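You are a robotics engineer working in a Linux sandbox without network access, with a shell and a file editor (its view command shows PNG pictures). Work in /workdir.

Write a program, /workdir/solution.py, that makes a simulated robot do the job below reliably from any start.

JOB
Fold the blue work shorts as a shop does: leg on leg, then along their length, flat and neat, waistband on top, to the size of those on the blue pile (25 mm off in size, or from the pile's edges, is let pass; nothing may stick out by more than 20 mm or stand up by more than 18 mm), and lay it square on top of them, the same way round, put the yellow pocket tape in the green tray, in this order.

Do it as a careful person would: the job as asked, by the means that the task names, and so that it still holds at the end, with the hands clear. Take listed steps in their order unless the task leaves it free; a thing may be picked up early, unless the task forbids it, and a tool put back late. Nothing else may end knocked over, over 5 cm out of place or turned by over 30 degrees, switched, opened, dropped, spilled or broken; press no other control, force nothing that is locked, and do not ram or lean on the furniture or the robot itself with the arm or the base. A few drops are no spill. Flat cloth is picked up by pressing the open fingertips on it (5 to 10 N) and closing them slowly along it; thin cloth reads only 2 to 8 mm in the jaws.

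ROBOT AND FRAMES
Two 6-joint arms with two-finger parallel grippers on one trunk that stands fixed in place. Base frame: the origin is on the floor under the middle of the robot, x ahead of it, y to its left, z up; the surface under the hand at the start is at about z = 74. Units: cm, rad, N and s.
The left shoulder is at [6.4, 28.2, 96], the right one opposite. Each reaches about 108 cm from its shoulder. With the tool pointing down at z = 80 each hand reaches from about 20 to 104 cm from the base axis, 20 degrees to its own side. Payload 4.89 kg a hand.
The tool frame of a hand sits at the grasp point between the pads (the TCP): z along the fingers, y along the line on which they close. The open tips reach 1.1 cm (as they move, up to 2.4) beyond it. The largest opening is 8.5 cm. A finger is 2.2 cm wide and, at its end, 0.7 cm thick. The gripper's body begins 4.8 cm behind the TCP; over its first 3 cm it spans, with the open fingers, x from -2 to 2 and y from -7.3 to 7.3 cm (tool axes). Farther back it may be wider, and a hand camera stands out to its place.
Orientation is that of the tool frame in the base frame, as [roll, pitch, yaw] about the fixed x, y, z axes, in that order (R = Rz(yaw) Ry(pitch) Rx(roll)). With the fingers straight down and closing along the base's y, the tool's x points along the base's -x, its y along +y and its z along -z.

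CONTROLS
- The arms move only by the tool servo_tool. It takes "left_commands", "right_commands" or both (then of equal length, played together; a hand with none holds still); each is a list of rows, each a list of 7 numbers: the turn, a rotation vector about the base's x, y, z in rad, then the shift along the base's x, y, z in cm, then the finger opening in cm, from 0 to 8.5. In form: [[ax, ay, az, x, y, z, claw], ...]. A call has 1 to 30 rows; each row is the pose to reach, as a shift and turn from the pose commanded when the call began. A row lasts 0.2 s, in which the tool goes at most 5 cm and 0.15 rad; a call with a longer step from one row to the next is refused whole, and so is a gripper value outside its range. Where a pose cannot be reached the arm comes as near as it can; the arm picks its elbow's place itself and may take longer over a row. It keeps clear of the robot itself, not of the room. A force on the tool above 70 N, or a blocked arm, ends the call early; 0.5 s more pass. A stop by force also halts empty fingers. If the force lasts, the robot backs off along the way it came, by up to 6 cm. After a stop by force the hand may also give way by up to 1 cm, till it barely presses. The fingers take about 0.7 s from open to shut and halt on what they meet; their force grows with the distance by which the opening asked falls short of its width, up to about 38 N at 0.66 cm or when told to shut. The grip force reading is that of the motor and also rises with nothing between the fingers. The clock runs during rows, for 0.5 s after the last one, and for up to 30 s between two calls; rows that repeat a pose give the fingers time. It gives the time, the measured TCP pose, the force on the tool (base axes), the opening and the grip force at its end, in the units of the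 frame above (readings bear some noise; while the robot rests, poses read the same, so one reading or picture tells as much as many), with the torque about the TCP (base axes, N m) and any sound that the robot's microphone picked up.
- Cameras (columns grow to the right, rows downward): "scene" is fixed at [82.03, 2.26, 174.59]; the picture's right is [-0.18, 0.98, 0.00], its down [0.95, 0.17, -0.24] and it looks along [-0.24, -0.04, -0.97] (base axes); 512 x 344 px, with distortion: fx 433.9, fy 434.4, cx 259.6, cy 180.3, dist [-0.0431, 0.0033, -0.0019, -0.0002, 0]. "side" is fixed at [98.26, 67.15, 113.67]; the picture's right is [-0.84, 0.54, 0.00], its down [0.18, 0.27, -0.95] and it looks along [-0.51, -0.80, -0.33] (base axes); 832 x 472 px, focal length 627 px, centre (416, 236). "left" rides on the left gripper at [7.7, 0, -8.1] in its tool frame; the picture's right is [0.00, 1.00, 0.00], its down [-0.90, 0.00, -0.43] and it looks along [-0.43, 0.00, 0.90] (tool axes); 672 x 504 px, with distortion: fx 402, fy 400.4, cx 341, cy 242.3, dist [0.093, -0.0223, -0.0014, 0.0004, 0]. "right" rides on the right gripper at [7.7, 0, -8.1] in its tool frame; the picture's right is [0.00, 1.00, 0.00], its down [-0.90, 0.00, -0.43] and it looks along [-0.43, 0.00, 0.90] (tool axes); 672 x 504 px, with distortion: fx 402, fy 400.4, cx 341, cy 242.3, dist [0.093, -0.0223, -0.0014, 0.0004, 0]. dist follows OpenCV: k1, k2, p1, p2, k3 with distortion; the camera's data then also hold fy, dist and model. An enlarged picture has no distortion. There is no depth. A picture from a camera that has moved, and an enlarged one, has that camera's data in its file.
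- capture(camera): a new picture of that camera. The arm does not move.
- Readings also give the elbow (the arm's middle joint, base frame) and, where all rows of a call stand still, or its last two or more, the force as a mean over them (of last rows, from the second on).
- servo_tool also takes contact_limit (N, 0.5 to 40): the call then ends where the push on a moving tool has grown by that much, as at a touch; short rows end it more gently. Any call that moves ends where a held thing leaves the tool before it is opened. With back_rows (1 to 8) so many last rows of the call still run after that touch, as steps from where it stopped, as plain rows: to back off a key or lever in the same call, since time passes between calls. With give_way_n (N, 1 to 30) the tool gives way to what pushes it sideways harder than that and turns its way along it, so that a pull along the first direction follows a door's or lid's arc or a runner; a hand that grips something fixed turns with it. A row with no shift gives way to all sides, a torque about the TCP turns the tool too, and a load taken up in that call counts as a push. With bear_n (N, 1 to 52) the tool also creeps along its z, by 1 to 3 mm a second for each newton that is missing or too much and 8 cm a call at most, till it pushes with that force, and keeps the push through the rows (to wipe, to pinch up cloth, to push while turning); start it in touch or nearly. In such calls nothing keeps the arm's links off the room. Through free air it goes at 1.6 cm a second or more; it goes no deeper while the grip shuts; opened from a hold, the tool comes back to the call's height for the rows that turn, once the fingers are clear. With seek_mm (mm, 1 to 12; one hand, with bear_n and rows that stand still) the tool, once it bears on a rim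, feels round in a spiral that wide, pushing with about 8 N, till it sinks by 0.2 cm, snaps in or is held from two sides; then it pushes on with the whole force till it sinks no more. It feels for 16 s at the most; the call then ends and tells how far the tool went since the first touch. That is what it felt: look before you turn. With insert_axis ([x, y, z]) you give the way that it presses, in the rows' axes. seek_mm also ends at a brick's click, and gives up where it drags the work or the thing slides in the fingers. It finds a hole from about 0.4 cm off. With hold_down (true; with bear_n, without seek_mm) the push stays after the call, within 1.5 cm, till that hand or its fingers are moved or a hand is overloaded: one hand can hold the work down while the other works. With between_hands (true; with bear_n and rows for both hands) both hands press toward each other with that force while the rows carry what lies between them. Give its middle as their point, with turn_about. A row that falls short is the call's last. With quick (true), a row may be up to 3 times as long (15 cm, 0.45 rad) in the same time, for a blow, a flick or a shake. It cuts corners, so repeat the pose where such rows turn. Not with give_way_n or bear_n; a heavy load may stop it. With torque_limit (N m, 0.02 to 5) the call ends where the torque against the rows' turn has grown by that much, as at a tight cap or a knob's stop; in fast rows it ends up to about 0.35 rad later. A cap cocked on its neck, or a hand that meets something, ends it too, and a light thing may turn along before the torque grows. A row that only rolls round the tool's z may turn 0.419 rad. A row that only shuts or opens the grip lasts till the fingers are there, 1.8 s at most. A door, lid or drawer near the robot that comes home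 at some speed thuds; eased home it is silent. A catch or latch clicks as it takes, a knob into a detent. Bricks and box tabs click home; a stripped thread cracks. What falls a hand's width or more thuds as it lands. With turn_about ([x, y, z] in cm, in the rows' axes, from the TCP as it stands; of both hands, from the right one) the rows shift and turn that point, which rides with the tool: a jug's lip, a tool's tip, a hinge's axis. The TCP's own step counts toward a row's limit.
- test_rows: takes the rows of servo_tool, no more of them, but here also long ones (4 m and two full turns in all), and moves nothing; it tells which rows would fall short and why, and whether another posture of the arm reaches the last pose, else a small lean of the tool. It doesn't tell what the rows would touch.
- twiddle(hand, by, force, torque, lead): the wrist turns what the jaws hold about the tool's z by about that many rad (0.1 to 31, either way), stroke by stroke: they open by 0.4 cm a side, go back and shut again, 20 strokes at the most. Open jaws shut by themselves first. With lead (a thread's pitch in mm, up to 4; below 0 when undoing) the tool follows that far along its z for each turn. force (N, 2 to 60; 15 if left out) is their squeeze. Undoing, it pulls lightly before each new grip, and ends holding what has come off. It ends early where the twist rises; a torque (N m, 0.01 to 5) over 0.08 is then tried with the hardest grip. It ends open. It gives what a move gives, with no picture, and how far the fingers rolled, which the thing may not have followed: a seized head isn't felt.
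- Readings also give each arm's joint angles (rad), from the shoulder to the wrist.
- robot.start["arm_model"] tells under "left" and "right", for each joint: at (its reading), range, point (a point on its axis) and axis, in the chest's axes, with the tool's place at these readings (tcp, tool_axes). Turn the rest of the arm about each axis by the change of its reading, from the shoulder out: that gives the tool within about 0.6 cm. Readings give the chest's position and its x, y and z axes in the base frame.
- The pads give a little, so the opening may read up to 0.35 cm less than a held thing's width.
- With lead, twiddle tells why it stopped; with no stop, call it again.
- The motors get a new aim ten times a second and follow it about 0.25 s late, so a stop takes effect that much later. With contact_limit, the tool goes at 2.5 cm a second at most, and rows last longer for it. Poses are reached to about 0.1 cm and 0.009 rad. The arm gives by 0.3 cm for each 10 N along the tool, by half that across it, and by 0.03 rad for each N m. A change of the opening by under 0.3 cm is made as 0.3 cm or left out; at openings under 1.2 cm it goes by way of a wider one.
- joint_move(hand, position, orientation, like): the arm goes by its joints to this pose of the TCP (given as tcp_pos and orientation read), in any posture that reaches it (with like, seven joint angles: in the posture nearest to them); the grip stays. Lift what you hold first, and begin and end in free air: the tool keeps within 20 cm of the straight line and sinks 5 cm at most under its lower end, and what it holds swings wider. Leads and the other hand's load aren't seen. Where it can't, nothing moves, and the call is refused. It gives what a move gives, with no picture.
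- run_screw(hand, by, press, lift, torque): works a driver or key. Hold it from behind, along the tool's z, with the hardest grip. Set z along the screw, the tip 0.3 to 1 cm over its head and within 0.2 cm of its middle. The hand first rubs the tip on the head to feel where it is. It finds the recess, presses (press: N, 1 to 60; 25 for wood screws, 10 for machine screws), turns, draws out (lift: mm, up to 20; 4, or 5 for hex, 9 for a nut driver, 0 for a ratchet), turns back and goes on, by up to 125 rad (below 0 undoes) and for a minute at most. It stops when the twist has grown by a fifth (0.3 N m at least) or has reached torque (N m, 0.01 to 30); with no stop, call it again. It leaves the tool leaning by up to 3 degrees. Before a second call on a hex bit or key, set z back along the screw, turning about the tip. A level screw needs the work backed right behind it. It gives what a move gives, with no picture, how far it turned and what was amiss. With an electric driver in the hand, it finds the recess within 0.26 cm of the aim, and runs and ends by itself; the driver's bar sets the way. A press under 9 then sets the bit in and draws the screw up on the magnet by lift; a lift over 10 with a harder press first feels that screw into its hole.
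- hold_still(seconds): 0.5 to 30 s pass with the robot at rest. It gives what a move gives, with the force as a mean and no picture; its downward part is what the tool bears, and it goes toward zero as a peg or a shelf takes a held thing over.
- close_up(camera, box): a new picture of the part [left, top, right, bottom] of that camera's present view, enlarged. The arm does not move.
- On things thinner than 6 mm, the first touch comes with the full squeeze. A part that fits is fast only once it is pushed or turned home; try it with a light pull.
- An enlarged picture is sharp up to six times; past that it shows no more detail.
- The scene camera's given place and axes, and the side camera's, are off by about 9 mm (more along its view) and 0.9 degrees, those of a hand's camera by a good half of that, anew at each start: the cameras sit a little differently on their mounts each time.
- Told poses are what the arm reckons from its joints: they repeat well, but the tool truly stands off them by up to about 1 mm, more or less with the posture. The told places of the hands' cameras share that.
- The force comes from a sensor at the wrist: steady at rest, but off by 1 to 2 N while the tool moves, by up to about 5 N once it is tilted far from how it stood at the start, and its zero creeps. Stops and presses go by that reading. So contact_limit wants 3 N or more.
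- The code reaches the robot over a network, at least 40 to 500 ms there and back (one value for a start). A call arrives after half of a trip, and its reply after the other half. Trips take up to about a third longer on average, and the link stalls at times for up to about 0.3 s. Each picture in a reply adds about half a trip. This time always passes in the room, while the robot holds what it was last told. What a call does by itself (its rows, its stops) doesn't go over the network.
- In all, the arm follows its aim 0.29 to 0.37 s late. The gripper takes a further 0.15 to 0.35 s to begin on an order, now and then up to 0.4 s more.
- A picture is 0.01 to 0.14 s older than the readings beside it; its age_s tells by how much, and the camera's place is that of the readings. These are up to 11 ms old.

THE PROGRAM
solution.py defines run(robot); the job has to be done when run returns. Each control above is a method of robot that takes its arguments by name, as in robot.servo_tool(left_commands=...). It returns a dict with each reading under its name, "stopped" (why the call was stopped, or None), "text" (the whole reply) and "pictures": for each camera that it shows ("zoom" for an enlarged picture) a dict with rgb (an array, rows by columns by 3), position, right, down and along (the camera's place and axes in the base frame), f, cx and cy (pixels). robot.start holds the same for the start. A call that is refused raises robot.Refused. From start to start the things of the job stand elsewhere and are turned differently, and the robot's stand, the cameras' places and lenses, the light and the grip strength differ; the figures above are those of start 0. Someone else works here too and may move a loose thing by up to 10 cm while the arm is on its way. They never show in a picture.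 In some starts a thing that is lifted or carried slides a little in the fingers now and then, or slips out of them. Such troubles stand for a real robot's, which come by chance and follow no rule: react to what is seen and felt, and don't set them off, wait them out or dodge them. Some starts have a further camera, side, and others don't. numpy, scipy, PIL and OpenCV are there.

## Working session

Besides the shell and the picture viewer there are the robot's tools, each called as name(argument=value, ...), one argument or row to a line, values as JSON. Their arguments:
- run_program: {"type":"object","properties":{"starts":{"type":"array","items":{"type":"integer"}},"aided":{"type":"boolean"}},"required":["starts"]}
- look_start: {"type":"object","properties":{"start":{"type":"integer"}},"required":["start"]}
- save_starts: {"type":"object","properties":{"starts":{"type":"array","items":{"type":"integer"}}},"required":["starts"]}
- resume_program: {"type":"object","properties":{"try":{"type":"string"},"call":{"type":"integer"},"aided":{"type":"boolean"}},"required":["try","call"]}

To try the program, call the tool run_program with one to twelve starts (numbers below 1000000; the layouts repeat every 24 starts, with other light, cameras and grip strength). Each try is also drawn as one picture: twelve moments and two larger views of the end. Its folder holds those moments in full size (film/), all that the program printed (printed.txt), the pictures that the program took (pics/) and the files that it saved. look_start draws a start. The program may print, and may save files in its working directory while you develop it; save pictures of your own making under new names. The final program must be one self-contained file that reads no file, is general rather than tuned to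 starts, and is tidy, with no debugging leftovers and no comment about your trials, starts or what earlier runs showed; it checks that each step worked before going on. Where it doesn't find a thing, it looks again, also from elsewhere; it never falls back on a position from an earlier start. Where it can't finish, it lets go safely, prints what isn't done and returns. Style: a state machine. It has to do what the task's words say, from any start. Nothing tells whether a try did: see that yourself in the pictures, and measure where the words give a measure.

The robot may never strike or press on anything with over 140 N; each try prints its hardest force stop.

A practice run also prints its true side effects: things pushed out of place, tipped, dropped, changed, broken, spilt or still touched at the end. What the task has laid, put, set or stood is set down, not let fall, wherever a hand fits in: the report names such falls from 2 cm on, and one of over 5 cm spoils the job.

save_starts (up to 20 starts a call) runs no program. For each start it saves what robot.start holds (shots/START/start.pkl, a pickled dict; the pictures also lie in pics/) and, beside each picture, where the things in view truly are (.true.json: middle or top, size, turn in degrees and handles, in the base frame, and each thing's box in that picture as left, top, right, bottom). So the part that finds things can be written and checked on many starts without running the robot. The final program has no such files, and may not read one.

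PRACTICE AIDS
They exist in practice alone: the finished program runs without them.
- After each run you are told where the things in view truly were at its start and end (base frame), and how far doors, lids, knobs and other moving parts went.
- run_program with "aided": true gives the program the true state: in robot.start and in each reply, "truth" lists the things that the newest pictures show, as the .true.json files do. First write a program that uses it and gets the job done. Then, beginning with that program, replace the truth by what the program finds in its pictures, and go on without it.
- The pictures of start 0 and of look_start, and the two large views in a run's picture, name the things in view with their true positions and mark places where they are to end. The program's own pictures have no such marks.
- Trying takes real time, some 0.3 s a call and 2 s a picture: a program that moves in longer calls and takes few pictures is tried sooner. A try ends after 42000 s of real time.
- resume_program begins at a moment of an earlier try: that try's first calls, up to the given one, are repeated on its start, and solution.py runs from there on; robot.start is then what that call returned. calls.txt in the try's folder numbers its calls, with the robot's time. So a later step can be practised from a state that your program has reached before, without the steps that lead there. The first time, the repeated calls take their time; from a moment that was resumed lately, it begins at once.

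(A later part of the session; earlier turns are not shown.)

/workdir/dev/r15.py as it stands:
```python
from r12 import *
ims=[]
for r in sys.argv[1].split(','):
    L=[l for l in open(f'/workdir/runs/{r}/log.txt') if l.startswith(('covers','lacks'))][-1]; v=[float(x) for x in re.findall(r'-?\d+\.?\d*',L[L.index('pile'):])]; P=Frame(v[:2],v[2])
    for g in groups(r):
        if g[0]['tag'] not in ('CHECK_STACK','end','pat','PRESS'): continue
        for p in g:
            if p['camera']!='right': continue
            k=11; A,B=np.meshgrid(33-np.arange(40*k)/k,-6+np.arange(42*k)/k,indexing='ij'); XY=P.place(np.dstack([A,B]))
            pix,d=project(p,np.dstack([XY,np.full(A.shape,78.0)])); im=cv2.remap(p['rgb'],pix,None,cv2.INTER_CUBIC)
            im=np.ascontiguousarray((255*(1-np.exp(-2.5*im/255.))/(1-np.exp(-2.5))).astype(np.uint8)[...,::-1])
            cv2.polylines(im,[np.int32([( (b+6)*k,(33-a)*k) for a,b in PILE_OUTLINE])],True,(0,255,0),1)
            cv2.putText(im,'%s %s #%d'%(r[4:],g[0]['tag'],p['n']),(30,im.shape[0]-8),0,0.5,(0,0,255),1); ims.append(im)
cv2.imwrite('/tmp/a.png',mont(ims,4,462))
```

run_program(
  starts=[98,102,103,128,125,110],
  aided=true,
)

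```text
start 98: the program ran to its end; ended at 238 s after 106 calls; force stops 0; side effects: none; picture: runs/018_start98/film.png
truly, at the start (base frame, cm): blue work shorts middle [91.5, 17.5, 76.6], its own corners (two of the hem, then the upper outer ends) [[93.6, 25.3, 74.1], [95.9, 7.8, 74.1], [90.9, 18.5, 76.1], [93.8, 19.7, 76.8]], the middle of its top edge [94.9, 24.9, 76.4], 21% lying open; yellow pocket tape middle [86.3, 52.1, 75.4], turned -92.0 degrees; green tray top [70.5, -26.0, 74.4], turned -90.0 degrees; green tray middle [70.5, -26.0, 75.2], turned -90.0 degrees; folded blue work shorts middle [93.7, -22.2, 76.4], turned -73.0 degrees; folded blue work shorts middle [92.7, -21.4, 74.8], turned -76.0 degrees
truly, at the end (base frame, cm): blue work shorts middle [92.0, -20.6, 78.1], its own corners (two of the hem, then the upper outer ends) [[103.1, -33.4, 78.8], [101.0, -35.0, 78.2], [107.3, -21.9, 78.9], [108.3, -22.1, 77.7]], the middle of its top edge [104.1, -5.1, 77.1], 31% lying open; yellow pocket tape middle [70.4, -26.0, 75.8], turned -93.0 degrees; green tray top [70.5, -26.0, 74.4], turned -90.0 degrees; green tray middle [70.5, -26.0, 75.2], turned -90.0 degrees; folded blue work shorts middle [93.7, -22.2, 76.4], turned -73.0 degrees; folded blue work shorts middle [92.7, -21.4, 74.8], turned -76.0 degrees
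doubled FOLD C [0.4, 1.0, 74.1] W [-0.7, 17.3, 76.1] [-0.4, 18.7, 74.5] H [-35.4, 26.2, 63.9] [-40.4, 26.7, 63.5] top 77.3 box [[-40.
skew 1.2
FLING 1 STACK C [34.1, 1.4, 74.3] W [33.3, 17.6, 76.3] [33.5, 18.7, 74.5] H [26.1, 28.4, 77.0] [23.7, 27.8, 75.3] top 82.4 box [[8.1, 
STACK 1 SMOOTH C [28.8, 2.1, 77.2] W [26.7, 18.4, 79.6] [27.8, 19.6, 77.8] H [19.3, 28.7, 79.6] [17.4, 29.5, 78.4] top 80.5 box [[0.6, 
SMOOTH 1 CHECK_STACK C [28.8, 2.1, 77.1] W [26.9, 19.1, 78.9] [27.8, 19.6, 77.7] H [19.5, 28.9, 78.8] [17.0, 29.8, 78.2] top 79.9 box [[0.6, 
SURVEY CALIBRATE PARK_TAPE PARK_TAPE PARK_TAPE INSPECT LIFT_HEAP TAKE_TAIL SPREAD INSPECT REGRIP SPREAD INSPECT LEG_ON_LEG LAY_DOUBLED CHECK_LEGS FOLD FLING STACK SMOOTH CHECK_STACK STOW_TAPE CHECK_TAPE t 237

start 102: the program ran to its end; ended at 342 s after 161 calls; force stops 0; side effects: none; picture: runs/018_start102/film.png
truly, at the start (base frame, cm): blue work shorts middle [46.7, 5.7, 76.6], its own corners (two of the hem, then the upper outer ends) [[48.0, 13.7, 74.1], [52.0, -3.4, 74.1], [46.0, 6.7, 76.1], [48.8, 8.2, 76.8]], the middle of its top edge [49.4, 13.5, 76.4], 21% lying open; yellow pocket tape middle [48.3, 32.2, 75.4], turned -77.0 degrees; green tray top [30.5, -31.0, 74.4], turned -90.0 degrees; folded blue work shorts middle [58.4, -33.8, 76.4], turned -78.0 degrees; folded blue work shorts middle [57.9, -33.3, 74.8], turned -81.0 degrees; green tray middle [30.5, -31.0, 75.2], turned -90.0 degrees
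truly, at the end (base frame, cm): blue work shorts middle [47.9, 22.4, 75.7], its own corners (two of the hem, then the upper outer ends) [[46.8, 40.3, 75.9], [44.6, -2.0, 75.1], [41.8, 33.8, 74.5], [65.8, 36.6, 75.0]], the middle of its top edge [47.9, 36.3, 77.4], 31% lying open; yellow pocket tape middle [36.3, -49.3, 75.4], turned -80.0 degrees; green tray top [30.5, -31.0, 74.4], turned -90.0 degrees; folded blue work shorts middle [58.4, -33.8, 76.4], turned -78.0 degrees; folded blue work shorts middle [57.9, -33.3, 74.8], turned -81.0 degrees; green tray middle [30.5, -31.0, 75.2], turned -90.0 degrees
doubled INSPECT C [-9.9, 18.3, 74.4] W [-5.8, 16.9, 74.1] [-6.6, 12.6, 74.1] H [-37.9, 21.7, 75.7] [-41.7, 25.8, 75.2] top 79.3 box [[-4
LIFT_HEAP: an arm fell short
doubled INSPECT C [1.0, 3.4, 74.7] W [-3.0, 14.6, 74.2] [-9.1, 19.6, 75.0] H [-46.7, 27.9, 76.5] [-42.7, 20.4, 74.4] top 78.5 box [[-43.
time cap
Not done: fold the shorts and lay them on the pile
Not done: put the tape in the tray
SURVEY CALIBRATE PARK_TAPE PARK_TAPE INSPECT LIFT_HEAP TAKE_TAIL SPREAD INSPECT REGRIP SPREAD INSPECT LEG_ON_LEG LAY_DOUBLED CHECK_LEGS INSPECT LIFT_HEAP TAKE_TAIL SPREAD INSPECT REGRIP SPREAD INSPECT REGRIP SPREAD INSPECT REGRIP LIFT_HEAP INSPECT LEG_ON_LEG LAY_DOUBLED CHECK_LEGS INSPECT LIFT_HEAP TAKE_TAIL SPREAD INSPECT REGRIP SPREAD INSPECT LIFT_HEAP TAKE_TAIL t 342

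start 103: the program ran to its end; ended at 242 s after 157 calls; force stops 0; side effects: work shorts on the floor; picture: runs/018_start103/film.png
truly, at the start (base frame, cm): blue work shorts middle [84.2, 0.5, 76.6], its own corners (two of the hem, then the upper outer ends) [[90.3, 5.8, 74.1], [82.4, -10.0, 74.1], [84.3, 1.7, 76.1], [87.4, 1.0, 76.8]], the middle of its top edge [91.3, 4.7, 76.4], 21% lying open; yellow pocket tape middle [89.7, 21.2, 75.4], turned -101.0 degrees; green tray top [42.1, -15.2, 74.4], turned -135.0 degrees; folded blue work shorts middle [59.6, -32.2, 76.4], turned -124.0 degrees; green tray middle [42.1, -15.2, 75.2], turned -135.0 degrees; folded blue work shorts middle [59.6, -31.5, 74.8], turned -126.0 degrees
truly, at the end (base frame, cm): blue work shorts middle [63.6, 27.0, 2.0], its own corners (two of the hem, then the upper outer ends) [[40.7, 31.4, 2.4], [81.0, 33.8, 0.2], [59.6, 13.2, 0.3], [58.7, 29.6, 0.7]], the middle of its top edge [59.4, 13.3, 0.9], 30% lying open; yellow pocket tape middle [32.3, -24.7, 75.4], turned -102.0 degrees; green tray top [42.1, -15.2, 74.4], turned -135.0 degrees; folded blue work shorts middle [59.6, -32.2, 76.4], turned -124.0 degrees; folded blue work shorts middle [59.6, -31.5, 74.8], turned -126.0 degrees; green tray middle [42.1, -15.2, 75.2], turned -135.0 degrees
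SURVEY: not all the things are in view
SURVEY: not all the things are in view
SURVEY: not all the things are in view
SURVEY: not all the things are in view
SURVEY: not all the things are in view
SURVEY: not all the things are in view
SURVEY: not all the things are in view
Not done: fold the shorts and lay them on the pile
Not done: put the tape in the tray
SURVEY CALIBRATE PARK_TAPE PARK_TAPE INSPECT LIFT_HEAP TAKE_TAIL SPREAD INSPECT REGRIP SPREAD INSPECT SURVEY SURVEY SURVEY SURVEY SURVEY SURVEY SURVEY t 242

start 128: the program ran to its end; ended at 259 s after 123 calls; force stops 0; side effects: work shorts on the floor; picture: runs/018_start128/film.png
truly, at the start (base frame, cm): blue work shorts middle [84.7, -3.9, 76.6], its own corners (two of the hem, then the upper outer ends) [[92.3, -1.2, 74.1], [79.2, -12.9, 74.1], [85.2, -2.8, 76.1], [87.9, -4.5, 76.8]], the middle of its top edge [92.8, -2.5, 76.4], 21% lying open; yellow pocket tape middle [91.8, 33.6, 75.4], turned 160.0 degrees; green tray top [42.1, -15.2, 74.4], turned -135.0 degrees; folded blue work shorts middle [60.2, -34.6, 76.4], turned -127.0 degrees; folded blue work shorts middle [59.9, -33.9, 74.8], turned -129.0 degrees; green tray middle [42.1, -15.2, 75.2], turned -135.0 degrees
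truly, at the end (base frame, cm): blue work shorts middle [62.8, 27.5, 1.9], its own corners (two of the hem, then the upper outer ends) [[46.6, 34.7, 0.8], [57.2, 42.5, 0.1], [75.0, 22.9, 0.2], [50.3, 8.4, 0.8]], the middle of its top edge [61.7, 18.0, 0.3], 32% lying open; yellow pocket tape middle [32.8, -26.3, 75.4], turned 161.0 degrees; green tray top [42.1, -15.2, 74.4], turned -135.0 degrees; folded blue work shorts middle [60.2, -34.6, 76.4], turned -127.0 degrees; folded blue work shorts middle [59.9, -33.9, 74.8], turned -129.0 degrees; green tray middle [42.1, -15.2, 75.2], turned -135.0 degrees
time cap
Not done: fold the shorts and lay them on the pile
Not done: put the tape in the tray
SURVEY CALIBRATE PARK_TAPE PARK_TAPE INSPECT LIFT_HEAP TAKE_TAIL SPREAD INSPECT REGRIP SPREAD INSPECT LIFT_HEAP TAKE_TAIL SPREAD INSPECT LIFT_HEAP TAKE_TAIL SPREAD INSPECT REGRIP SPREAD INSPECT REGRIP SPREAD INSPECT SURVEY t 259

start 125: the program ran to its end; ended at 266 s after 115 calls; force stops 0; side effects: none; picture: runs/018_start125/film.png
truly, at the start (base frame, cm): blue work shorts middle [88.6, 5.3, 76.6], its own corners (two of the hem, then the upper outer ends) [[91.0, 13.0, 74.1], [92.5, -4.6, 74.1], [88.0, 6.3, 76.1], [91.0, 7.4, 76.8]], the middle of its top edge [92.3, 12.6, 76.4], 21% lying open; yellow pocket tape middle [63.4, 28.0, 75.4], turned 45.0 degrees; green tray top [65.5, -36.0, 74.4], turned -90.0 degrees; green tray middle [65.5, -36.0, 75.2], turned -90.0 degrees
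truly, at the end (base frame, cm): blue work shorts middle [89.3, -29.3, 78.2], its own corners (two of the hem, then the upper outer ends) [[96.8, -39.9, 80.0], [96.0, -45.5, 78.5], [105.0, -31.3, 79.7], [105.1, -32.2, 77.9]], the middle of its top edge [102.7, -15.1, 77.4], 31% lying open; yellow pocket tape middle [65.5, -36.0, 75.8], turned 45.0 degrees; green tray top [65.5, -36.0, 74.4], turned -90.0 degrees; green tray middle [65.5, -36.0, 75.2], turned -90.0 degrees; folded blue work shorts middle [90.5, -31.7, 76.4], turned -84.0 degrees; folded blue work shorts middle [89.8, -31.6, 74.8], turned -86.0 degrees
doubled FOLD C [0.7, 1.2, 74.2] W [0.8, 17.6, 75.6] [-0.4, 18.7, 74.7] H [-43.6, 23.6, 74.1] [-45.9, 29.2, 76.0] top 77.5 box [[-44.2
skew 0.6
FLING 1 STACK C [33.0, -0.4, 74.6] W [34.5, 16.2, 75.7] [33.1, 16.9, 74.7] H [26.6, 25.1, 79.6] [23.4, 28.3, 75.7] top 82.7 box [[8.1,
STACK 1 SMOOTH C [27.7, 0.3, 77.4] W [28.1, 16.7, 79.9] [28.2, 17.3, 78.0] H [19.1, 24.2, 80.9] [17.7, 29.7, 78.5] top 81.0 box [[1.1, 
SMOOTH 1 CHECK_STACK C [27.7, 0.3, 77.4] W [28.1, 16.6, 79.7] [28.1, 17.5, 77.9] H [19.0, 24.2, 80.0] [17.6, 29.7, 78.5] top 80.6 box [[1.0, 
CHECK_STACK: the shorts stick out over the pile
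Not done: fold the shorts and lay them on the pile
SURVEY CALIBRATE PARK_TAPE PARK_TAPE PARK_TAPE INSPECT LIFT_HEAP TAKE_TAIL SPREAD INSPECT REGRIP SPREAD INSPECT REGRIP SPREAD INSPECT LEG_ON_LEG LAY_DOUBLED CHECK_LEGS FOLD FLING STACK SMOOTH CHECK_STACK STOW_TAPE CHECK_TAPE t 266

start 110: the program ran to its end; ended at 231 s after 96 calls; force stops 0; side effects: none; picture: runs/018_start110/film.png
truly, at the start (base frame, cm): blue work shorts middle [90.3, 14.0, 76.6], its own corners (two of the hem, then the upper outer ends) [[89.7, 22.1, 74.1], [97.6, 6.3, 74.1], [89.4, 14.8, 76.1], [91.7, 16.9, 76.8]], the middle of its top edge [91.1, 22.2, 76.4], 21% lying open; yellow pocket tape middle [62.9, 45.3, 75.4], turned 145.0 degrees; green tray top [65.5, -26.0, 74.4], turned -90.0 degrees; green tray middle [65.5, -26.0, 75.2], turned -90.0 degrees
truly, at the end (base frame, cm): blue work shorts middle [93.8, -21.8, 78.3], its own corners (two of the hem, then the upper outer ends) [[97.9, -34.6, 77.4], [104.8, -31.0, 78.6], [106.6, -26.7, 79.6], [109.8, -26.8, 78.0]], the middle of its top edge [108.1, -8.9, 77.9], 31% lying open; yellow pocket tape middle [65.6, -26.5, 75.8], turned 147.0 degrees; green tray top [65.5, -26.0, 74.4], turned -90.0 degrees; green tray middle [65.5, -26.0, 75.2], turned -90.0 degrees; folded blue work shorts middle [94.9, -23.6, 76.4], turned -87.0 degrees; folded blue work shorts middle [94.2, -23.7, 74.8], turned -90.0 degrees
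doubled FOLD C [-0.7, 0.8, 75.8] W [-3.2, 18.9, 76.2] [0.8, 17.3, 74.7] H [-44.9, 30.2, 71.9] [-50.0, 23.6, 76.1] top 77.8 box [[-45.
skew 0.4
FLING 1 STACK C [33.1, 0.6, 74.9] W [31.9, 17.9, 77.3] [34.2, 18.3, 74.8] H [21.8, 25.7, 77.4] [27.7, 21.4, 74.4] top 82.6 box [[8.6, 
STACK 1 SMOOTH C [27.6, 1.3, 77.9] W [25.1, 18.6, 80.0] [28.5, 19.1, 78.1] H [16.2, 26.3, 77.4] [23.3, 23.1, 78.6] top 80.9 box [[1.0, 
SMOOTH 1 CHECK_STACK C [27.6, 1.2, 77.9] W [25.3, 18.9, 79.6] [28.5, 19.1, 78.0] H [16.2, 26.4, 77.4] [23.3, 23.1, 78.6] top 80.5 box [[1.2, 
CHECK_STACK: the shorts stick out over the pile
Not done: fold the shorts and lay them on the pile
SURVEY CALIBRATE PARK_TAPE PARK_TAPE PARK_TAPE INSPECT LIFT_HEAP TAKE_TAIL SPREAD INSPECT LEG_ON_LEG LAY_DOUBLED CHECK_LEGS FOLD FLING STACK SMOOTH CHECK_STACK STOW_TAPE CHECK_TAPE t 230
```

```bash
cd /workdir/dev; ls ../runs | tail -7; cat s1.py; cat r12.py; cat s14.py; cat /tmp/lg.sh
```

```text
017_start99
018_start102
018_start103
018_start110
018_start125
018_start128
018_start98
"""INSPECT views of a run, in order, with truth marks"""
from r12 import *
def insp(run,tags=('INSPECT',),px=4.6,half=(36,46)):
    ims=[]; sc=scene_of(run); c=(sc.table.middle[0]-5,sc.table.middle[1]+22) if abs(sc.table.yaw)<20 else (80,8)
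    for g in groups(run):
        if g[0]['tag'] in tags:
            ps=[p for p in g if p['camera'] in HANDS]
            if not ps: continue
            if g[0]['tag']=='CHECK_LEGS': ps=ps[:1]
            im=zoom(ps,c,half,74.7,px,2.5)
            cv2.putText(im,'%s %s #%d'%(run[4:],g[0]['tag'][:5],g[0]['n']),(30,im.shape[0]-8),0,0.5,(0,255,255),1); ims.append(im)
    return ims
if __name__=='__main__':
    ims=[]
    for r in sys.argv[1].split(','): ims+=insp(r,sys.argv[2].split(',') if len(sys.argv)>2 else ('INSPECT',))[1:]
    cv2.imwrite('/tmp/a.png',mont(ims,4,470))
from off import *
import importlib.util
exec(open('/workdir/dev/job.py').read())
import ast
def scene_of(run):
    L=[l for l in open(f'/workdir/runs/{run}/log.txt') if l.startswith('mount')][-1]
    v=[float(x) for x in re.findall(r'-?\d+\.?\d*(?:e-?\d+)?',L[L.index('pile'):])]
    sc=Scene(ARM); sc.pile,sc.tray,sc.tape=Frame(v[0:2],v[2]),Frame(v[3:5],v[5]),Frame(v[6:8],0)
    t=sc.table=Table.__new__(Table); t.middle,t.yaw,t.half=np.array(v[8:10]),v[10],np.array(v[11:13]); t.inward=direction(t.yaw); t.across=left_of(t.inward); t.mask=t.clearance(Grid.XY)>0
    return sc
if __name__=='__main__':
  ims=[]
  for r in sys.argv[1].split(','):
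    sc=scene_of(r)
    for g in groups(r):
        if g[0]['tag']!='TAKE_TAIL': continue
        sh=sc.shorts(g[:1]); c=(76,12); im=zoom(g[:1],c,(22,26),74.7,9,2.5)
        px=lambda p:(int((c[1]+26-p[1])*9),int((c[0]+22-p[0])*9))
        for tip,way,ang in corners(sh.mask,3.0): cv2.circle(im,px(tip),7,(255,0,255),1); cv2.putText(im,'%d'%ang,px(tip-3*way),0,0.5,(255,0,255),1)
        cv2.polylines(im,[np.array([px(p) for p in Grid.outline(sh.mask)])],True,(0,255,0),1)
        cv2.putText(im,r,(30,im.shape[0]-8),0,0.5,(0,255,255),1); ims.append(im)
  cv2.imwrite('/tmp/a.png',mont(ims,4,468))
"""raw pictures of a tag"""
from off import *
ims=[]
tags=sys.argv[2].split(','); cams=sys.argv[3].split(',') if len(sys.argv)>3 else None
for r in sys.argv[1].split(','):
    r=r.replace('_','_start')
    for f in caps(r):
        p=pickle.load(open(f,'rb'))
        if p['tag'] not in tags or (cams and p['camera'] not in cams): continue
        p=cap(f); im=raw(p); cv2.putText(im,'%s %s %s'%(r[4:],f[-7:-4],p['camera']),(10,20),0,0.6,(0,0,255),2); ims.append(im)
cv2.imwrite('/tmp/a.png',mont(ims,int(sys.argv[4]) if len(sys.argv)>4 else 3,int(sys.argv[5]) if len(sys.argv)>5 else 672))
# usage: lg.sh run from-tag
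awk "/== $2/{f=1} f" /workdir/runs/$1/log.txt | grep -v capture | sed 's/own .*neck/neck/; s/wall [0-9]* //' | cut -c1-${3:-200}
```

```bash
cd /workdir/dev; python3 r15.py 018_start98,018_start125,018_start110; grep -h "^area\|^lacks\|^doubled\|^on pile\|^mount" ../runs/018_start{98,125,110,102}/log.txt | cut -c1-300
```

```text
mount {'left': [-0.25, -0.0, -0.19, 0.16, 0.24, 0.0], 'right': [-0.2, 0.38, -0.6, -0.06, -0.32, 0.48]} pile [ 75.5 -11.1] 16.84130389165611 tray [ 70.4 -26. ] 90.0 tape [86.2 52.2] table [92.4  3.8] -0.3097076416015625 [30.5 54.8]
area 531.25 seam None lay None
area 1254.0625 seam (array([93.2, 22.6]), -6.926448477917959, array([70.6, 25.3]), 22.800000000000004, [[-1.5, 0.5, 2.3], [-1.7, 1.3, 5.2]], 'band', 2.8749999999999902) lay (array([65., 18.]), -0.3097076416015625, [array([65.2, 44.4]), array([64.9, -8.3])], 5.577099323272705)
area 1592.0625 seam (array([96.7, 18.4]), -6.440827936287428, array([68.1, 21.6]), 28.800000000000008, [[-0.5, 0.2, 1.8], [-0.7, 0.5, 1.6]], 'band', 5.499999999999991) lay (array([57., 22.]), -5.3097076416015625, [array([65.7, 50.3]), array([60.3, -7.4])], 4.846468925476074)
doubled [97. 34.] 5.0 C [1.2, 1.8, 74.1] W [-1.3, 18.0, 76.1] [-1.1, 19.4, 74.5] H [-36.6, 23.8, 63.9] [-41.6, 23.9, 63.5] top 77.3 box [[-39.6, 0.7], [-42.9, 23.7], [-1.3, 20.1], [1.2, 1.0]] twist {'left': 3.552713678800501e-15, 'right': -5.329070518200751e-15}
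doubled [98.  33.3] -0.014560635872648772 C [0.4, 1.0, 74.1] W [-0.7, 17.3, 76.1] [-0.4, 18.7, 74.5] H [-35.4, 26.2, 63.9] [-40.4, 26.7, 63.5] top 77.3 box [[-40.4, 3.4], [-41.7, 26.7], [-0.5, 19.4], [0.3, 0.2]] twist {'left': 3.552713678800501e-15, 'right': -5.329070518200751e-15}
lacks 1.5086807012557983 beyond (0.3499999940395355, array([81.8,  9. ])) pile [ 76.  -11.5] 17.059819012304388
on pile C [34.1, 1.4, 74.3] W [33.3, 17.6, 76.3] [33.5, 18.7, 74.5] H [26.1, 28.4, 77.0] [23.7, 27.8, 75.3] top 82.4 box [[8.1, 0.9], [7.2, 26.3], [25.6, 28.9], [34.2, 0.9]]
on pile C [28.8, 2.1, 77.2] W [26.7, 18.4, 79.6] [27.8, 19.6, 77.8] H [19.3, 28.7, 79.6] [17.4, 29.5, 78.4] top 80.5 box [[0.6, 1.0], [-0.6, 26.2], [19.2, 29.6], [28.7, 1.6]]
on pile C [28.8, 2.1, 77.1] W [26.9, 19.1, 78.9] [27.8, 19.6, 77.7] H [19.5, 28.9, 78.8] [17.0, 29.8, 78.2] top 79.9 box [[0.6, 0.8], [-0.6, 26.3], [19.2, 29.8], [28.7, 1.5]]
mount {'left': [-0.12, 0.38, 0.21, 0.12, 0.11, -0.09], 'right': [-0.23, 0.13, 0.36, 0.4, 0.2, -0.07]} pile [ 74.9 -17.9] 6.695019472964674 tray [ 65.4 -36.1] 90.0 tape [63.2 27.8] table [88.  -6.4] 0.0 [30.8 54.5]
area 534.4375 seam None lay None
area 1545.6875 seam (array([94.4,  8.3]), -5.4531144473697335, array([65.5, 11.1]), 29.000000000000007, [[-5.1, -0.5, 4.2], [-0.4, -0.3, 0.8]], 'band', 5.500000000000006) lay (array([61., 10.]), 0.0, [array([61. , 29.3]), array([61. , -9.3])], 4.848869800567627)
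area 1541.0625 seam (array([91.6, 15.3]), 19.62451400281308, array([82.2, 12. ]), 9.999999999999993, [[7.5, 4.9, 1.4], [1.6, -4.8, -11.3]], 'band', 4.0) lay (array([61., 12.]), 5.0, [array([59.7, 26.7]), array([62.4, -2.7])], -2.65031099319458)
area 1669.375 seam (array([96.2, 15.6]), 2.026131974961203, array([67.8, 14.6]), 28.39999999999999, [[-0.7, 0.6, 1.9], [-1.0, 0.5, 1.5]], 'band', 4.5) lay (array([61., 12.]), 5.0, [array([58.5, 40.9]), array([ 63.6, -16.8])], 6.719074726104736)
doubled [105.  22.] 0.0 C [1.1, 1.6, 74.2] W [1.0, 18.0, 75.6] [-0.3, 19.1, 74.7] H [-43.5, 23.4, 74.1] [-45.9, 29.0, 76.0] top 77.5 box [[-43.9, 3.7], [-45.5, 29.4], [1.0, 18.0], [1.2, 0.7]] twist {'left': -8.43769498715119e-15, 'right': 2.220446049250313e-15}
doubled [105.4  21.6] -0.8095755725624821 C [0.7, 1.2, 74.2] W [0.8, 17.6, 75.6] [-0.4, 18.7, 74.7] H [-43.6, 23.6, 74.1] [-45.9, 29.2, 76.0] top 77.5 box [[-44.2, 3.9], [-45.5, 29.6], [0.8, 17.6], [0.8, 0.3]] twist {'left': -8.43769498715119e-15, 'right': 2.220446049250313e-15}
lacks 1.4664231538772583 beyond (1.75, array([107.,   5.])) pile [ 75.2 -18. ] 6.489423786221835
on pile C [33.0, -0.4, 74.6] W [34.5, 16.2, 75.7] [33.1, 16.9, 74.7] H [26.6, 25.1, 79.6] [23.4, 28.3, 75.7] top 82.7 box [[8.1, -0.2], [9.5, 28.4], [26.8, 25.9], [33.4, -0.9]]
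on pile C [27.7, 0.3, 77.4] W [28.1, 16.7, 79.9] [28.2, 17.3, 78.0] H [19.1, 24.2, 80.9] [17.7, 29.7, 78.5] top 81.0 box [[1.1, -0.4], [1.7, 28.0], [17.4, 30.1], [27.7, -0.3]]
on pile C [27.7, 0.3, 77.4] W [28.1, 16.6, 79.7] [28.1, 17.5, 77.9] H [19.0, 24.2, 80.0] [17.6, 29.7, 78.5] top 80.6 box [[1.0, -0.5], [1.4, 28.0], [17.3, 30.1], [27.7, -0.4]]
mount {'left': [0.02, -0.28, -0.44, -0.24, 0.61, -0.02], 'right': [-0.1, -0.14, 0.04, 0.27, 0.28, -0.2]} pile [80.5 -8.9] 2.969828514703437 tray [ 65.5 -26. ] 90.0 tape [63.  45.2] table [88.1  3.2] 0.0 [31.  54.5]
area 525.3125 seam None lay None
area 1566.625 seam (array([92.9, 11.1]), -21.414638089947108, array([66. , 21.6]), 28.899999999999988, [[-1.5, 0.9, 0.1], [-0.9, 2.0, 1.1]], 'band', 5.500000000000003) lay (array([61., 18.]), 0.0, [array([61.1, 39.2]), array([60.9, -3.2])], 5.166874408721924)
doubled [103.   6.] -55.0 C [0.6, 0.4, 75.8] W [-1.2, 18.7, 76.2] [2.7, 16.9, 74.7] H [-42.5, 31.5, 71.9] [-47.8, 25.2, 76.1] top 77.8 box [[-42.7, 32.0], [2.5, 17.4], [0.6, 0.4], [-44.9, 9.5]] twist {'left': -195.60151842974287, 'right': -165.60151842974287}
doubled [104.    5.2] -52.74795532825063 C [-0.7, 0.8, 75.8] W [-3.2, 18.9, 76.2] [0.8, 17.3, 74.7] H [-44.9, 30.2, 71.9] [-50.0, 23.6, 76.1] top 77.8 box [[-45.2, 30.6], [0.5, 17.8], [-0.7, 0.8], [-46.5, 8.0]] twist {'left': -195.60151842974287, 'right': -165.60151842974287}
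lacks 2.9100100994110107 beyond (2.6492247581481934, array([58., 32.])) pile [80.5 -8.9] 2.5469520126664804
on pile C [33.1, 0.6, 74.9] W [31.9, 17.9, 77.3] [34.2, 18.3, 74.8] H [21.8, 25.7, 77.4] [27.7, 21.4, 74.4] top 82.6 box [[8.6, 0.2], [8.6, 28.1], [34.2, 18.6], [33.1, 0.6]]
on pile C [27.6, 1.3, 77.9] W [25.1, 18.6, 80.0] [28.5, 19.1, 78.1] H [16.2, 26.3, 77.4] [23.3, 23.1, 78.6] top 80.9 box [[1.0, 1.1], [1.3, 28.4], [28.5, 19.1], [27.6, 1.3]]
on pile C [27.6, 1.2, 77.9] W [25.3, 18.9, 79.6] [28.5, 19.1, 78.0] H [16.2, 26.4, 77.4] [23.3, 23.1, 78.6] top 80.5 box [[1.2, 0.8], [1.4, 28.5], [28.4, 19.4], [27.6, 1.2]]
mount {'left': [-0.13, 0.21, -0.06, -0.06, 0.26, 0.02], 'right': [0.13, -0.03, 0.2, -0.16, 0.3, 0.16]} pile [ 42.1 -21. ] 11.419759926936166 tray [ 30.5 -31.1] 90.0 tape [48.1 32.2] table [53.6 -1.2] -0.5 [30.8 54.5]
area 509.875 seam None lay None
area 1460.1875 seam (array([72.7,  6.7]), -8.423818560837926, array([43.1, 11.1]), 29.9, [[-4.8, 2.7, 7.4], [-8.2, -6.3, -4.1]], 'band', 5.749999999999989) lay (array([39., 12.]), -0.5, [array([39.2, 33.9]), array([38.8, -9.8])], 5.023153781890869)
area 1567.9375 seam (array([71. ,  6.4]), -11.31111238884563, array([42.8, 12. ]), 28.70000000000001, [[0.1, 1.0, 2.0], [-0.3, -0.7, 0.9]], 'band', 5.624999999999998) lay (array([39., 14.]), -0.5, [array([39.2, 42.3]), array([ 38.8, -14.4])], 3.843270778656006)
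doubled [81. 34.] 5.0 C [-13.1, 19.3, 74.4] W [-8.9, 18.1, 74.1] [-9.5, 13.7, 74.1] H [-41.2, 21.5, 75.7] [-45.2, 25.5, 75.2] top 79.3 box [[-44.8, 2.0], [-44.9, 26.1], [-5.6, 14.8], [-0.4, 2.0]] twist {'left': -8.881784197001252e-15, 'right': -1.7763568394002505e-15}
doubled [78.7 32.4] 2.600848753725511 C [-9.9, 18.3, 74.4] W [-5.8, 16.9, 74.1] [-6.6, 12.6, 74.1] H [-37.9, 21.7, 75.7] [-41.7, 25.8, 75.2] top 79.3 box [[-42.3, 2.4], [-41.4, 26.4], [-2.6, 13.5], [2.1, 0.5]] twist {'left': -8.881784197001252e-15, 'right': -1.7763568394002505e-15}
lacks 6.10351037979126 beyond (1.75, array([80.5, 31.2])) pile [ 42.4 -21.2] 10.877514163030327
area 946.8125 seam (array([71. ,  6.4]), -11.31111238884563, array([42.8, 12. ]), 28.70000000000001, [[7.2, 1.1, -3.4], [-10.9, -14.8, -17.0]], 'band', 4.0) lay None
area 1592.75 seam (array([80.6, 13.7]), -0.5897355356492229, array([52., 14.]), 28.600000000000005, [[-3.0, -2.5, -2.3], [-0.5, -1.5, -0.6]], 'band', 3.2500000000000018) lay (array([39., 14.]), -0.5, [array([39.2, 43. ]), array([ 38.8, -15. ])], 11.776749610900879)
area 1579.4375 seam (array([76.4, 16.2]), 0.16992559554449405, array([47.7, 16.1]), 28.699999999999996, [[-4.2, -3.1, -3.2], [-0.3, -0.5, 0.8]], 'band', 3.500000000000007) lay (array([39., 14.]), -0.5, [array([39.3, 43. ]), array([ 38.8, -14.9])], 8.017303466796875)
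area 1624.9375 seam (array([77.7, 16.2]), 0.6553712777238034, array([49. , 15.9]), 28.700000000000003, [[-3.2, -2.9, -2.6], [0.5, 0.0, 0.7]], 'band', 3.500000000000006) lay (array([39., 14.]), -0.5, [array([39.2, 43. ]), array([ 38.7, -14.9])], 9.038302421569824)
area 1624.625 seam (array([77.6, 16.3]), 1.2194971643088142, array([49. , 15.6]), 28.700000000000003, [[-2.9, -2.6, -2.4], [0.7, -0.4, 0.5]], 'band', 3.499999999999994) lay (array([39., 14.]), -0.5, [array([39.2, 43. ]), array([ 38.7, -14.9])], 9.038302421569824)
doubled [81. 34.] 5.0 C [-1.3, 5.1, 74.7] W [-6.5, 15.8, 74.2] [-13.0, 20.1, 75.0] H [-51.3, 24.6, 76.5] [-46.5, 17.5, 74.4] top 78.5 box [[-45.5, 1.4], [-51.8, 26.0], [-6.5, 15.8], [0.1, 2.5]] twist {'left': -2.4424906541753444e-15, 'right': 2.886579864025407e-15}
doubled [79.2 32.2] -0.8511072134710577 C [1.0, 3.4, 74.7] W [-3.0, 14.6, 74.2] [-9.1, 19.6, 75.0] H [-46.7, 27.9, 76.5] [-42.7, 20.4, 74.4] top 78.5 box [[-43.3, 4.3], [-47.0, 29.3], [-3.0, 14.6], [2.2, 0.7]] twist {'left': -2.4424906541753444e-15, 'right': 2.886579864025407e-15}
lacks 5.745669364929199 beyond (3.6453495025634766, array([59.5,  3.8])) pile [ 42.4 -21.2] 10.837775110872883
area 1044.875 seam (array([77.6, 16.3]), 1.2194971643088142, array([49. , 15.6]), 28.700000000000003, [[-2.7, -5.6, -8.3], [-10.9, -14.8, -14.7]], 'band', 4.0) lay None
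area 972.25 seam (array([58.9, 13.7]), 8.054850446177136, array([38.5, 10.9]), 20.6, [[5.8, 4.1, -17.0], [-10.9, -2.5, -4.1]], 'band', 4.0) lay (array([39., 14.]), -0.5, [array([39.4, 37.6]), array([38.8, -9.6])], -0.5518584847450256)
area 725.375 seam (array([58.9, 13.7]), 8.054850446177136, array([38.5, 10.9]), 20.6, [[6.1, 3.5, -17.0], [-10.9, -14.8, -6.1]], 'band', 4.0) lay (array([39., 14.]), -0.5, [array([39.3, 33.8]), array([38.9, -5.8])], 0.8650497794151306)
```

View /tmp/a.png

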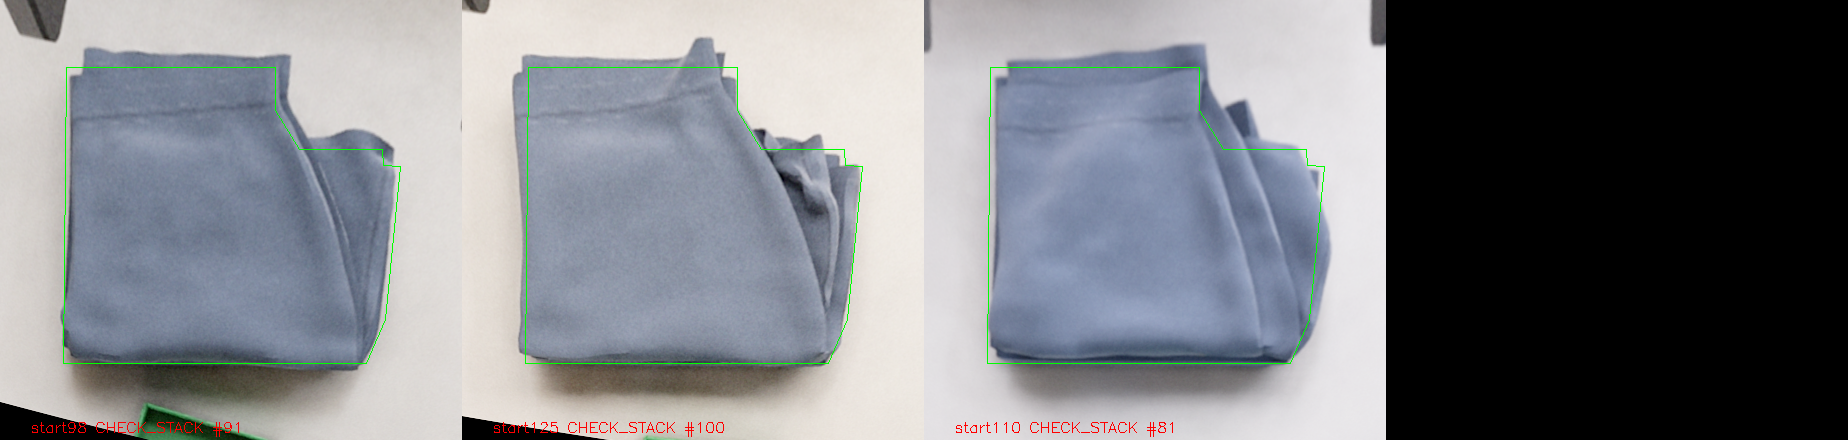

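```bash
cd /workdir/dev; sh /tmp/lg.sh 018_start103 REGRIP 220 | head -40; grep -h "^area\|^mount" ../runs/018_start{103,128}/log.txt | cut -c1-330; python3 s1.py 018_start103,018_start128 INSPECT
```

```text
== REGRIP
  #43 rows 11 t 82.9  L [95.4 26.6 76.7] F[-0.2 -0.8  0.9] o4.52 R [62.7 -3.2 77. ] F[-0.3  0.9  6.2] o4.56
       neck [72.9, -1.4, 74.3] top 78.8 open 0.4
  #44 rows 13 t 86.3  L [95.6 26.6 76.6] F[ 1.  -1.4  5.1] o0.65 R [62.8 -3.2 77. ] F[ 0.7 -0.9  6.7] o0.31
       neck [72.7, -1.5, 74.3] top 78.7 open 0.39
  #45 rows 3 t 88.4  L [94.7 25.9 80.3] F[ 0.2 -0.6 -0.3] o0.48 R [63.3 -2.5 80.3] F[ 0.4 -0.2 -0.4] o0.31
       neck [72.8, -1.5, 74.3] top 81.4 open 0.38
== SPREAD
  #46 rows 13 t 92.8  L [ 81.8  40.  126.7] F[ 0.6  0.2 -0.5] o0.48 R [ 49.1  12.8 126.7] F[ 2.  -0.7 -0.4] o0.27
       neck [57.8, 16.1, 97.7] top 127.4 open 0.21
  #47 rows 9 t 96.6 stopped in row 9 (left hand): the force on the tool changed by as much as was asked; the commanded pose now li L [ 85.8  44.3 126.8] F[-2.7 -1.8 -0.3] o0.48 R [ 43.9   8.5 126.7] F[ 3.9  1.4 -0.4] o0.
     ! left hand out of reach, approached as far as the arm can: row 9 (row 9: joint 3 at its end (1 is at the shoulder); short by 1.6 cm and 0.0 rad)
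       neck [55.3, 16.4, 100.1] top 127.5 open 0.17
  #48 rows 15 t 100.6  L [91.5 37.  77.6] F[ 0.6 -1.4  1.5] o0.44 R [50.5  2.9 77.7] F[1.4 0.2 1.6] o0.27
       neck [61.9, 9.0, 74.2] top 78.9 open 0.27
  #49 rows 7 t 102.8  L [91.7 37.  84. ] F[-0.1 -0.2  0.6] o4.05 R [50.5  3.  84.1] F[-0.1  0.4  0.1] o4.01
       neck [59.2, 13.9, 2.8] top 41.7 open 0.21
== INSPECT
  #50 rows 8 t 105.2  L [ 70.3  22.2 122.2] F[ 0.8 -0.1  0. ] o8.53 R [ 70.8 -13.6 122.2] F[-0.2  0.3  0.3] o8.53
       neck [59.4, 13.3, 0.9] top 8.0 open 0.3
  #53 rows 2 t 108.0  L [ 71.7  18.9 126.6] F[ 0.7 -1.1  0. ] o8.53 R [ 71.7 -18.4 126.5] F[ 0.9  0.  -0.3] o8.53
       neck [59.4, 13.3, 0.9] top 8.0 open 0.3
  #56 rows 2 t 110.9  L [ 65.3  19.6 130.5] F[ 0.7 -0.3  0. ] o8.53 R [ 65.3 -19.6 130.5] F[ 0.1 -0.1  0.1] o8.53
       neck [59.4, 13.3, 0.9] top 8.0 open 0.3
== SURVEY
  #59 rows 4 t 113.2  L [ 46.1  27.  128. ] F[ 0.1 -0.9  0. ] o8.53 R [ 46.2 -27.  128.1] F[-0.5  0.  -0.4] o8.53
       neck [59.4, 13.3, 0.9] top 8.0 open 0.3
  #62 rows 3 t 115.0  L [ 58.2  27.  134. ] F[0.6 0.2 0.8] o8.53 R [ 58.1 -27.  133.9] F[ 0.7 -0.3  0.8] o8.53
       neck [59.4, 13.3, 0.9] top 8.0 open 0.3
  #65 rows 4 t 119.5  L [ 50.2  48.  130. ] F[ 1.1 -0.7  0.9] o8.53 R [ 50.1 -48.  130. ] F[0.9 0.4 0.2] o8.53
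       neck [59.4, 13.3, 0.9] top 8.0 open 0.3
  #68 rows 5 t 125.7  L [ 72.1  20.  130. ] F[0.7 0.1 1.5] o8.53 R [ 72.2 -20.  130. ] F[1.5 0.2 0.6] o8.53
       neck [59.4, 13.3, 0.9] top 8.0 open 0.3
TROUBLE Trouble('not all the things are in view')
== trouble
== SURVEY
  #73 rows 4 t 133.1  L [ 46.1  27.  128. ] F[ 0.4 -0.4 -0.1] o8.53 R [ 46.1 -26.9 128. ] F[ 0.1  0.6 -0.5] o8.53
       neck [59.4, 13.3, 0.9] top 8.0 open 0.3
  #76 rows 3 t 135.0  L [ 58.1  27.  134. ] F[ 0.7 -0.2  0.1] o8.53 R [ 58.2 -27.1 134. ] F[1.  0.  0.1] o8.53
       neck [59.4, 13.3, 0.9] top 8.0 open 0.3
mount {'left': [0.51, -0.3, -0.03, 0.36, -0.43, 0.1], 'right': [-0.08, -0.14, 0.21, -0.13, -0.47, -0.09]} pile [ 56.7 -11.9] -33.047432618142466 tray [ 42.2 -15.1] 45.0 tape [89.8 21.2] table [ 79.3 -10.4] -45.25409698486328 [31. 55.]
area 548.6875 seam None lay None
area 954.3125 seam (array([75.7, -0.9]), -73.7171373477649, array([70.2, 17.9]), 19.6, [[-2.5, -1.9, 3.7], [-1.9, -0.5, -17.0]], 'band', 4.500000000000001) lay (array([71., 18.]), -45.25409698486328, [array([84.3, 31.2]), array([57.7,  4.8])], 1.4664678573608398)
mount {'left': [0.08, -0.0, -0.24, 0.03, 0.32, 0.3], 'right': [0.36, -0.15, 0.28, -0.41, -0.09, 0.08]} pile [ 58.7 -14.2] -36.44790501562176 tray [ 42.  -15.3] 45.0 tape [92.  33.5] table [ 79.4 -10.4] -44.757225036621094 [31.2 54.8]
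area 525.1875 seam None lay None
area 952.0 seam (array([76.8, -0.2]), -66.16532881937768, array([70. , 15.4]), 17.0, [[-1.3, -0.7, -17.0], [-10.8, 1.1, -17.0]], 'band', 4.249999999999995) lay (array([71., 18.]), -44.757225036621094, [array([84.1, 31.3]), array([57.9,  4.9])], 2.3411946296691895)
area 531.9375 seam (array([76.8, -0.2]), -66.16532881937768, array([70. , 15.4]), 17.0, [[-10.9, -14.8, -5.0], [-10.9, 2.6, -17.0]], 'band', 4.0) lay (array([71., 20.]), -49.757225036621094, [array([90.7, 36.7]), array([51.2,  3.3])], -2.2518107891082764)
area 819.0 seam (array([76.8, -0.2]), -66.16532881937768, array([70. , 15.4]), 17.0, [[-10.9, -2.4, 5.4], [3.5, -1.0, -17.0]], 'band', 4.0) lay (array([71., 18.]), -44.757225036621094, [array([88. , 35.2]), array([54. ,  0.7])], -0.3344816267490387)
area 900.25 seam (array([83.4, 10.1]), -48.81407483429037, array([72.4, 22.7]), 16.700000000000006, [[9.8, 0.3, -17.0], [13.0, -6.6, -17.0]], 'band', 4.000000000000007) lay (array([71., 18.]), -44.757225036621094, [array([87.7, 35. ]), array([54.1,  1. ])], 1.8967390060424805)
area 1000.375 seam (array([85.6,  8.5]), -42.13799451346571, array([69.3, 23.2]), 22.0, [[-0.7, 2.8, -6.0], [-2.7, -1.8, 5.5]], 'band', 3.749999999999999) lay (array([71., 20.]), -49.757225036621094, [array([93. , 38.5]), array([49.1,  1.5])], -2.1708126068115234)
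```

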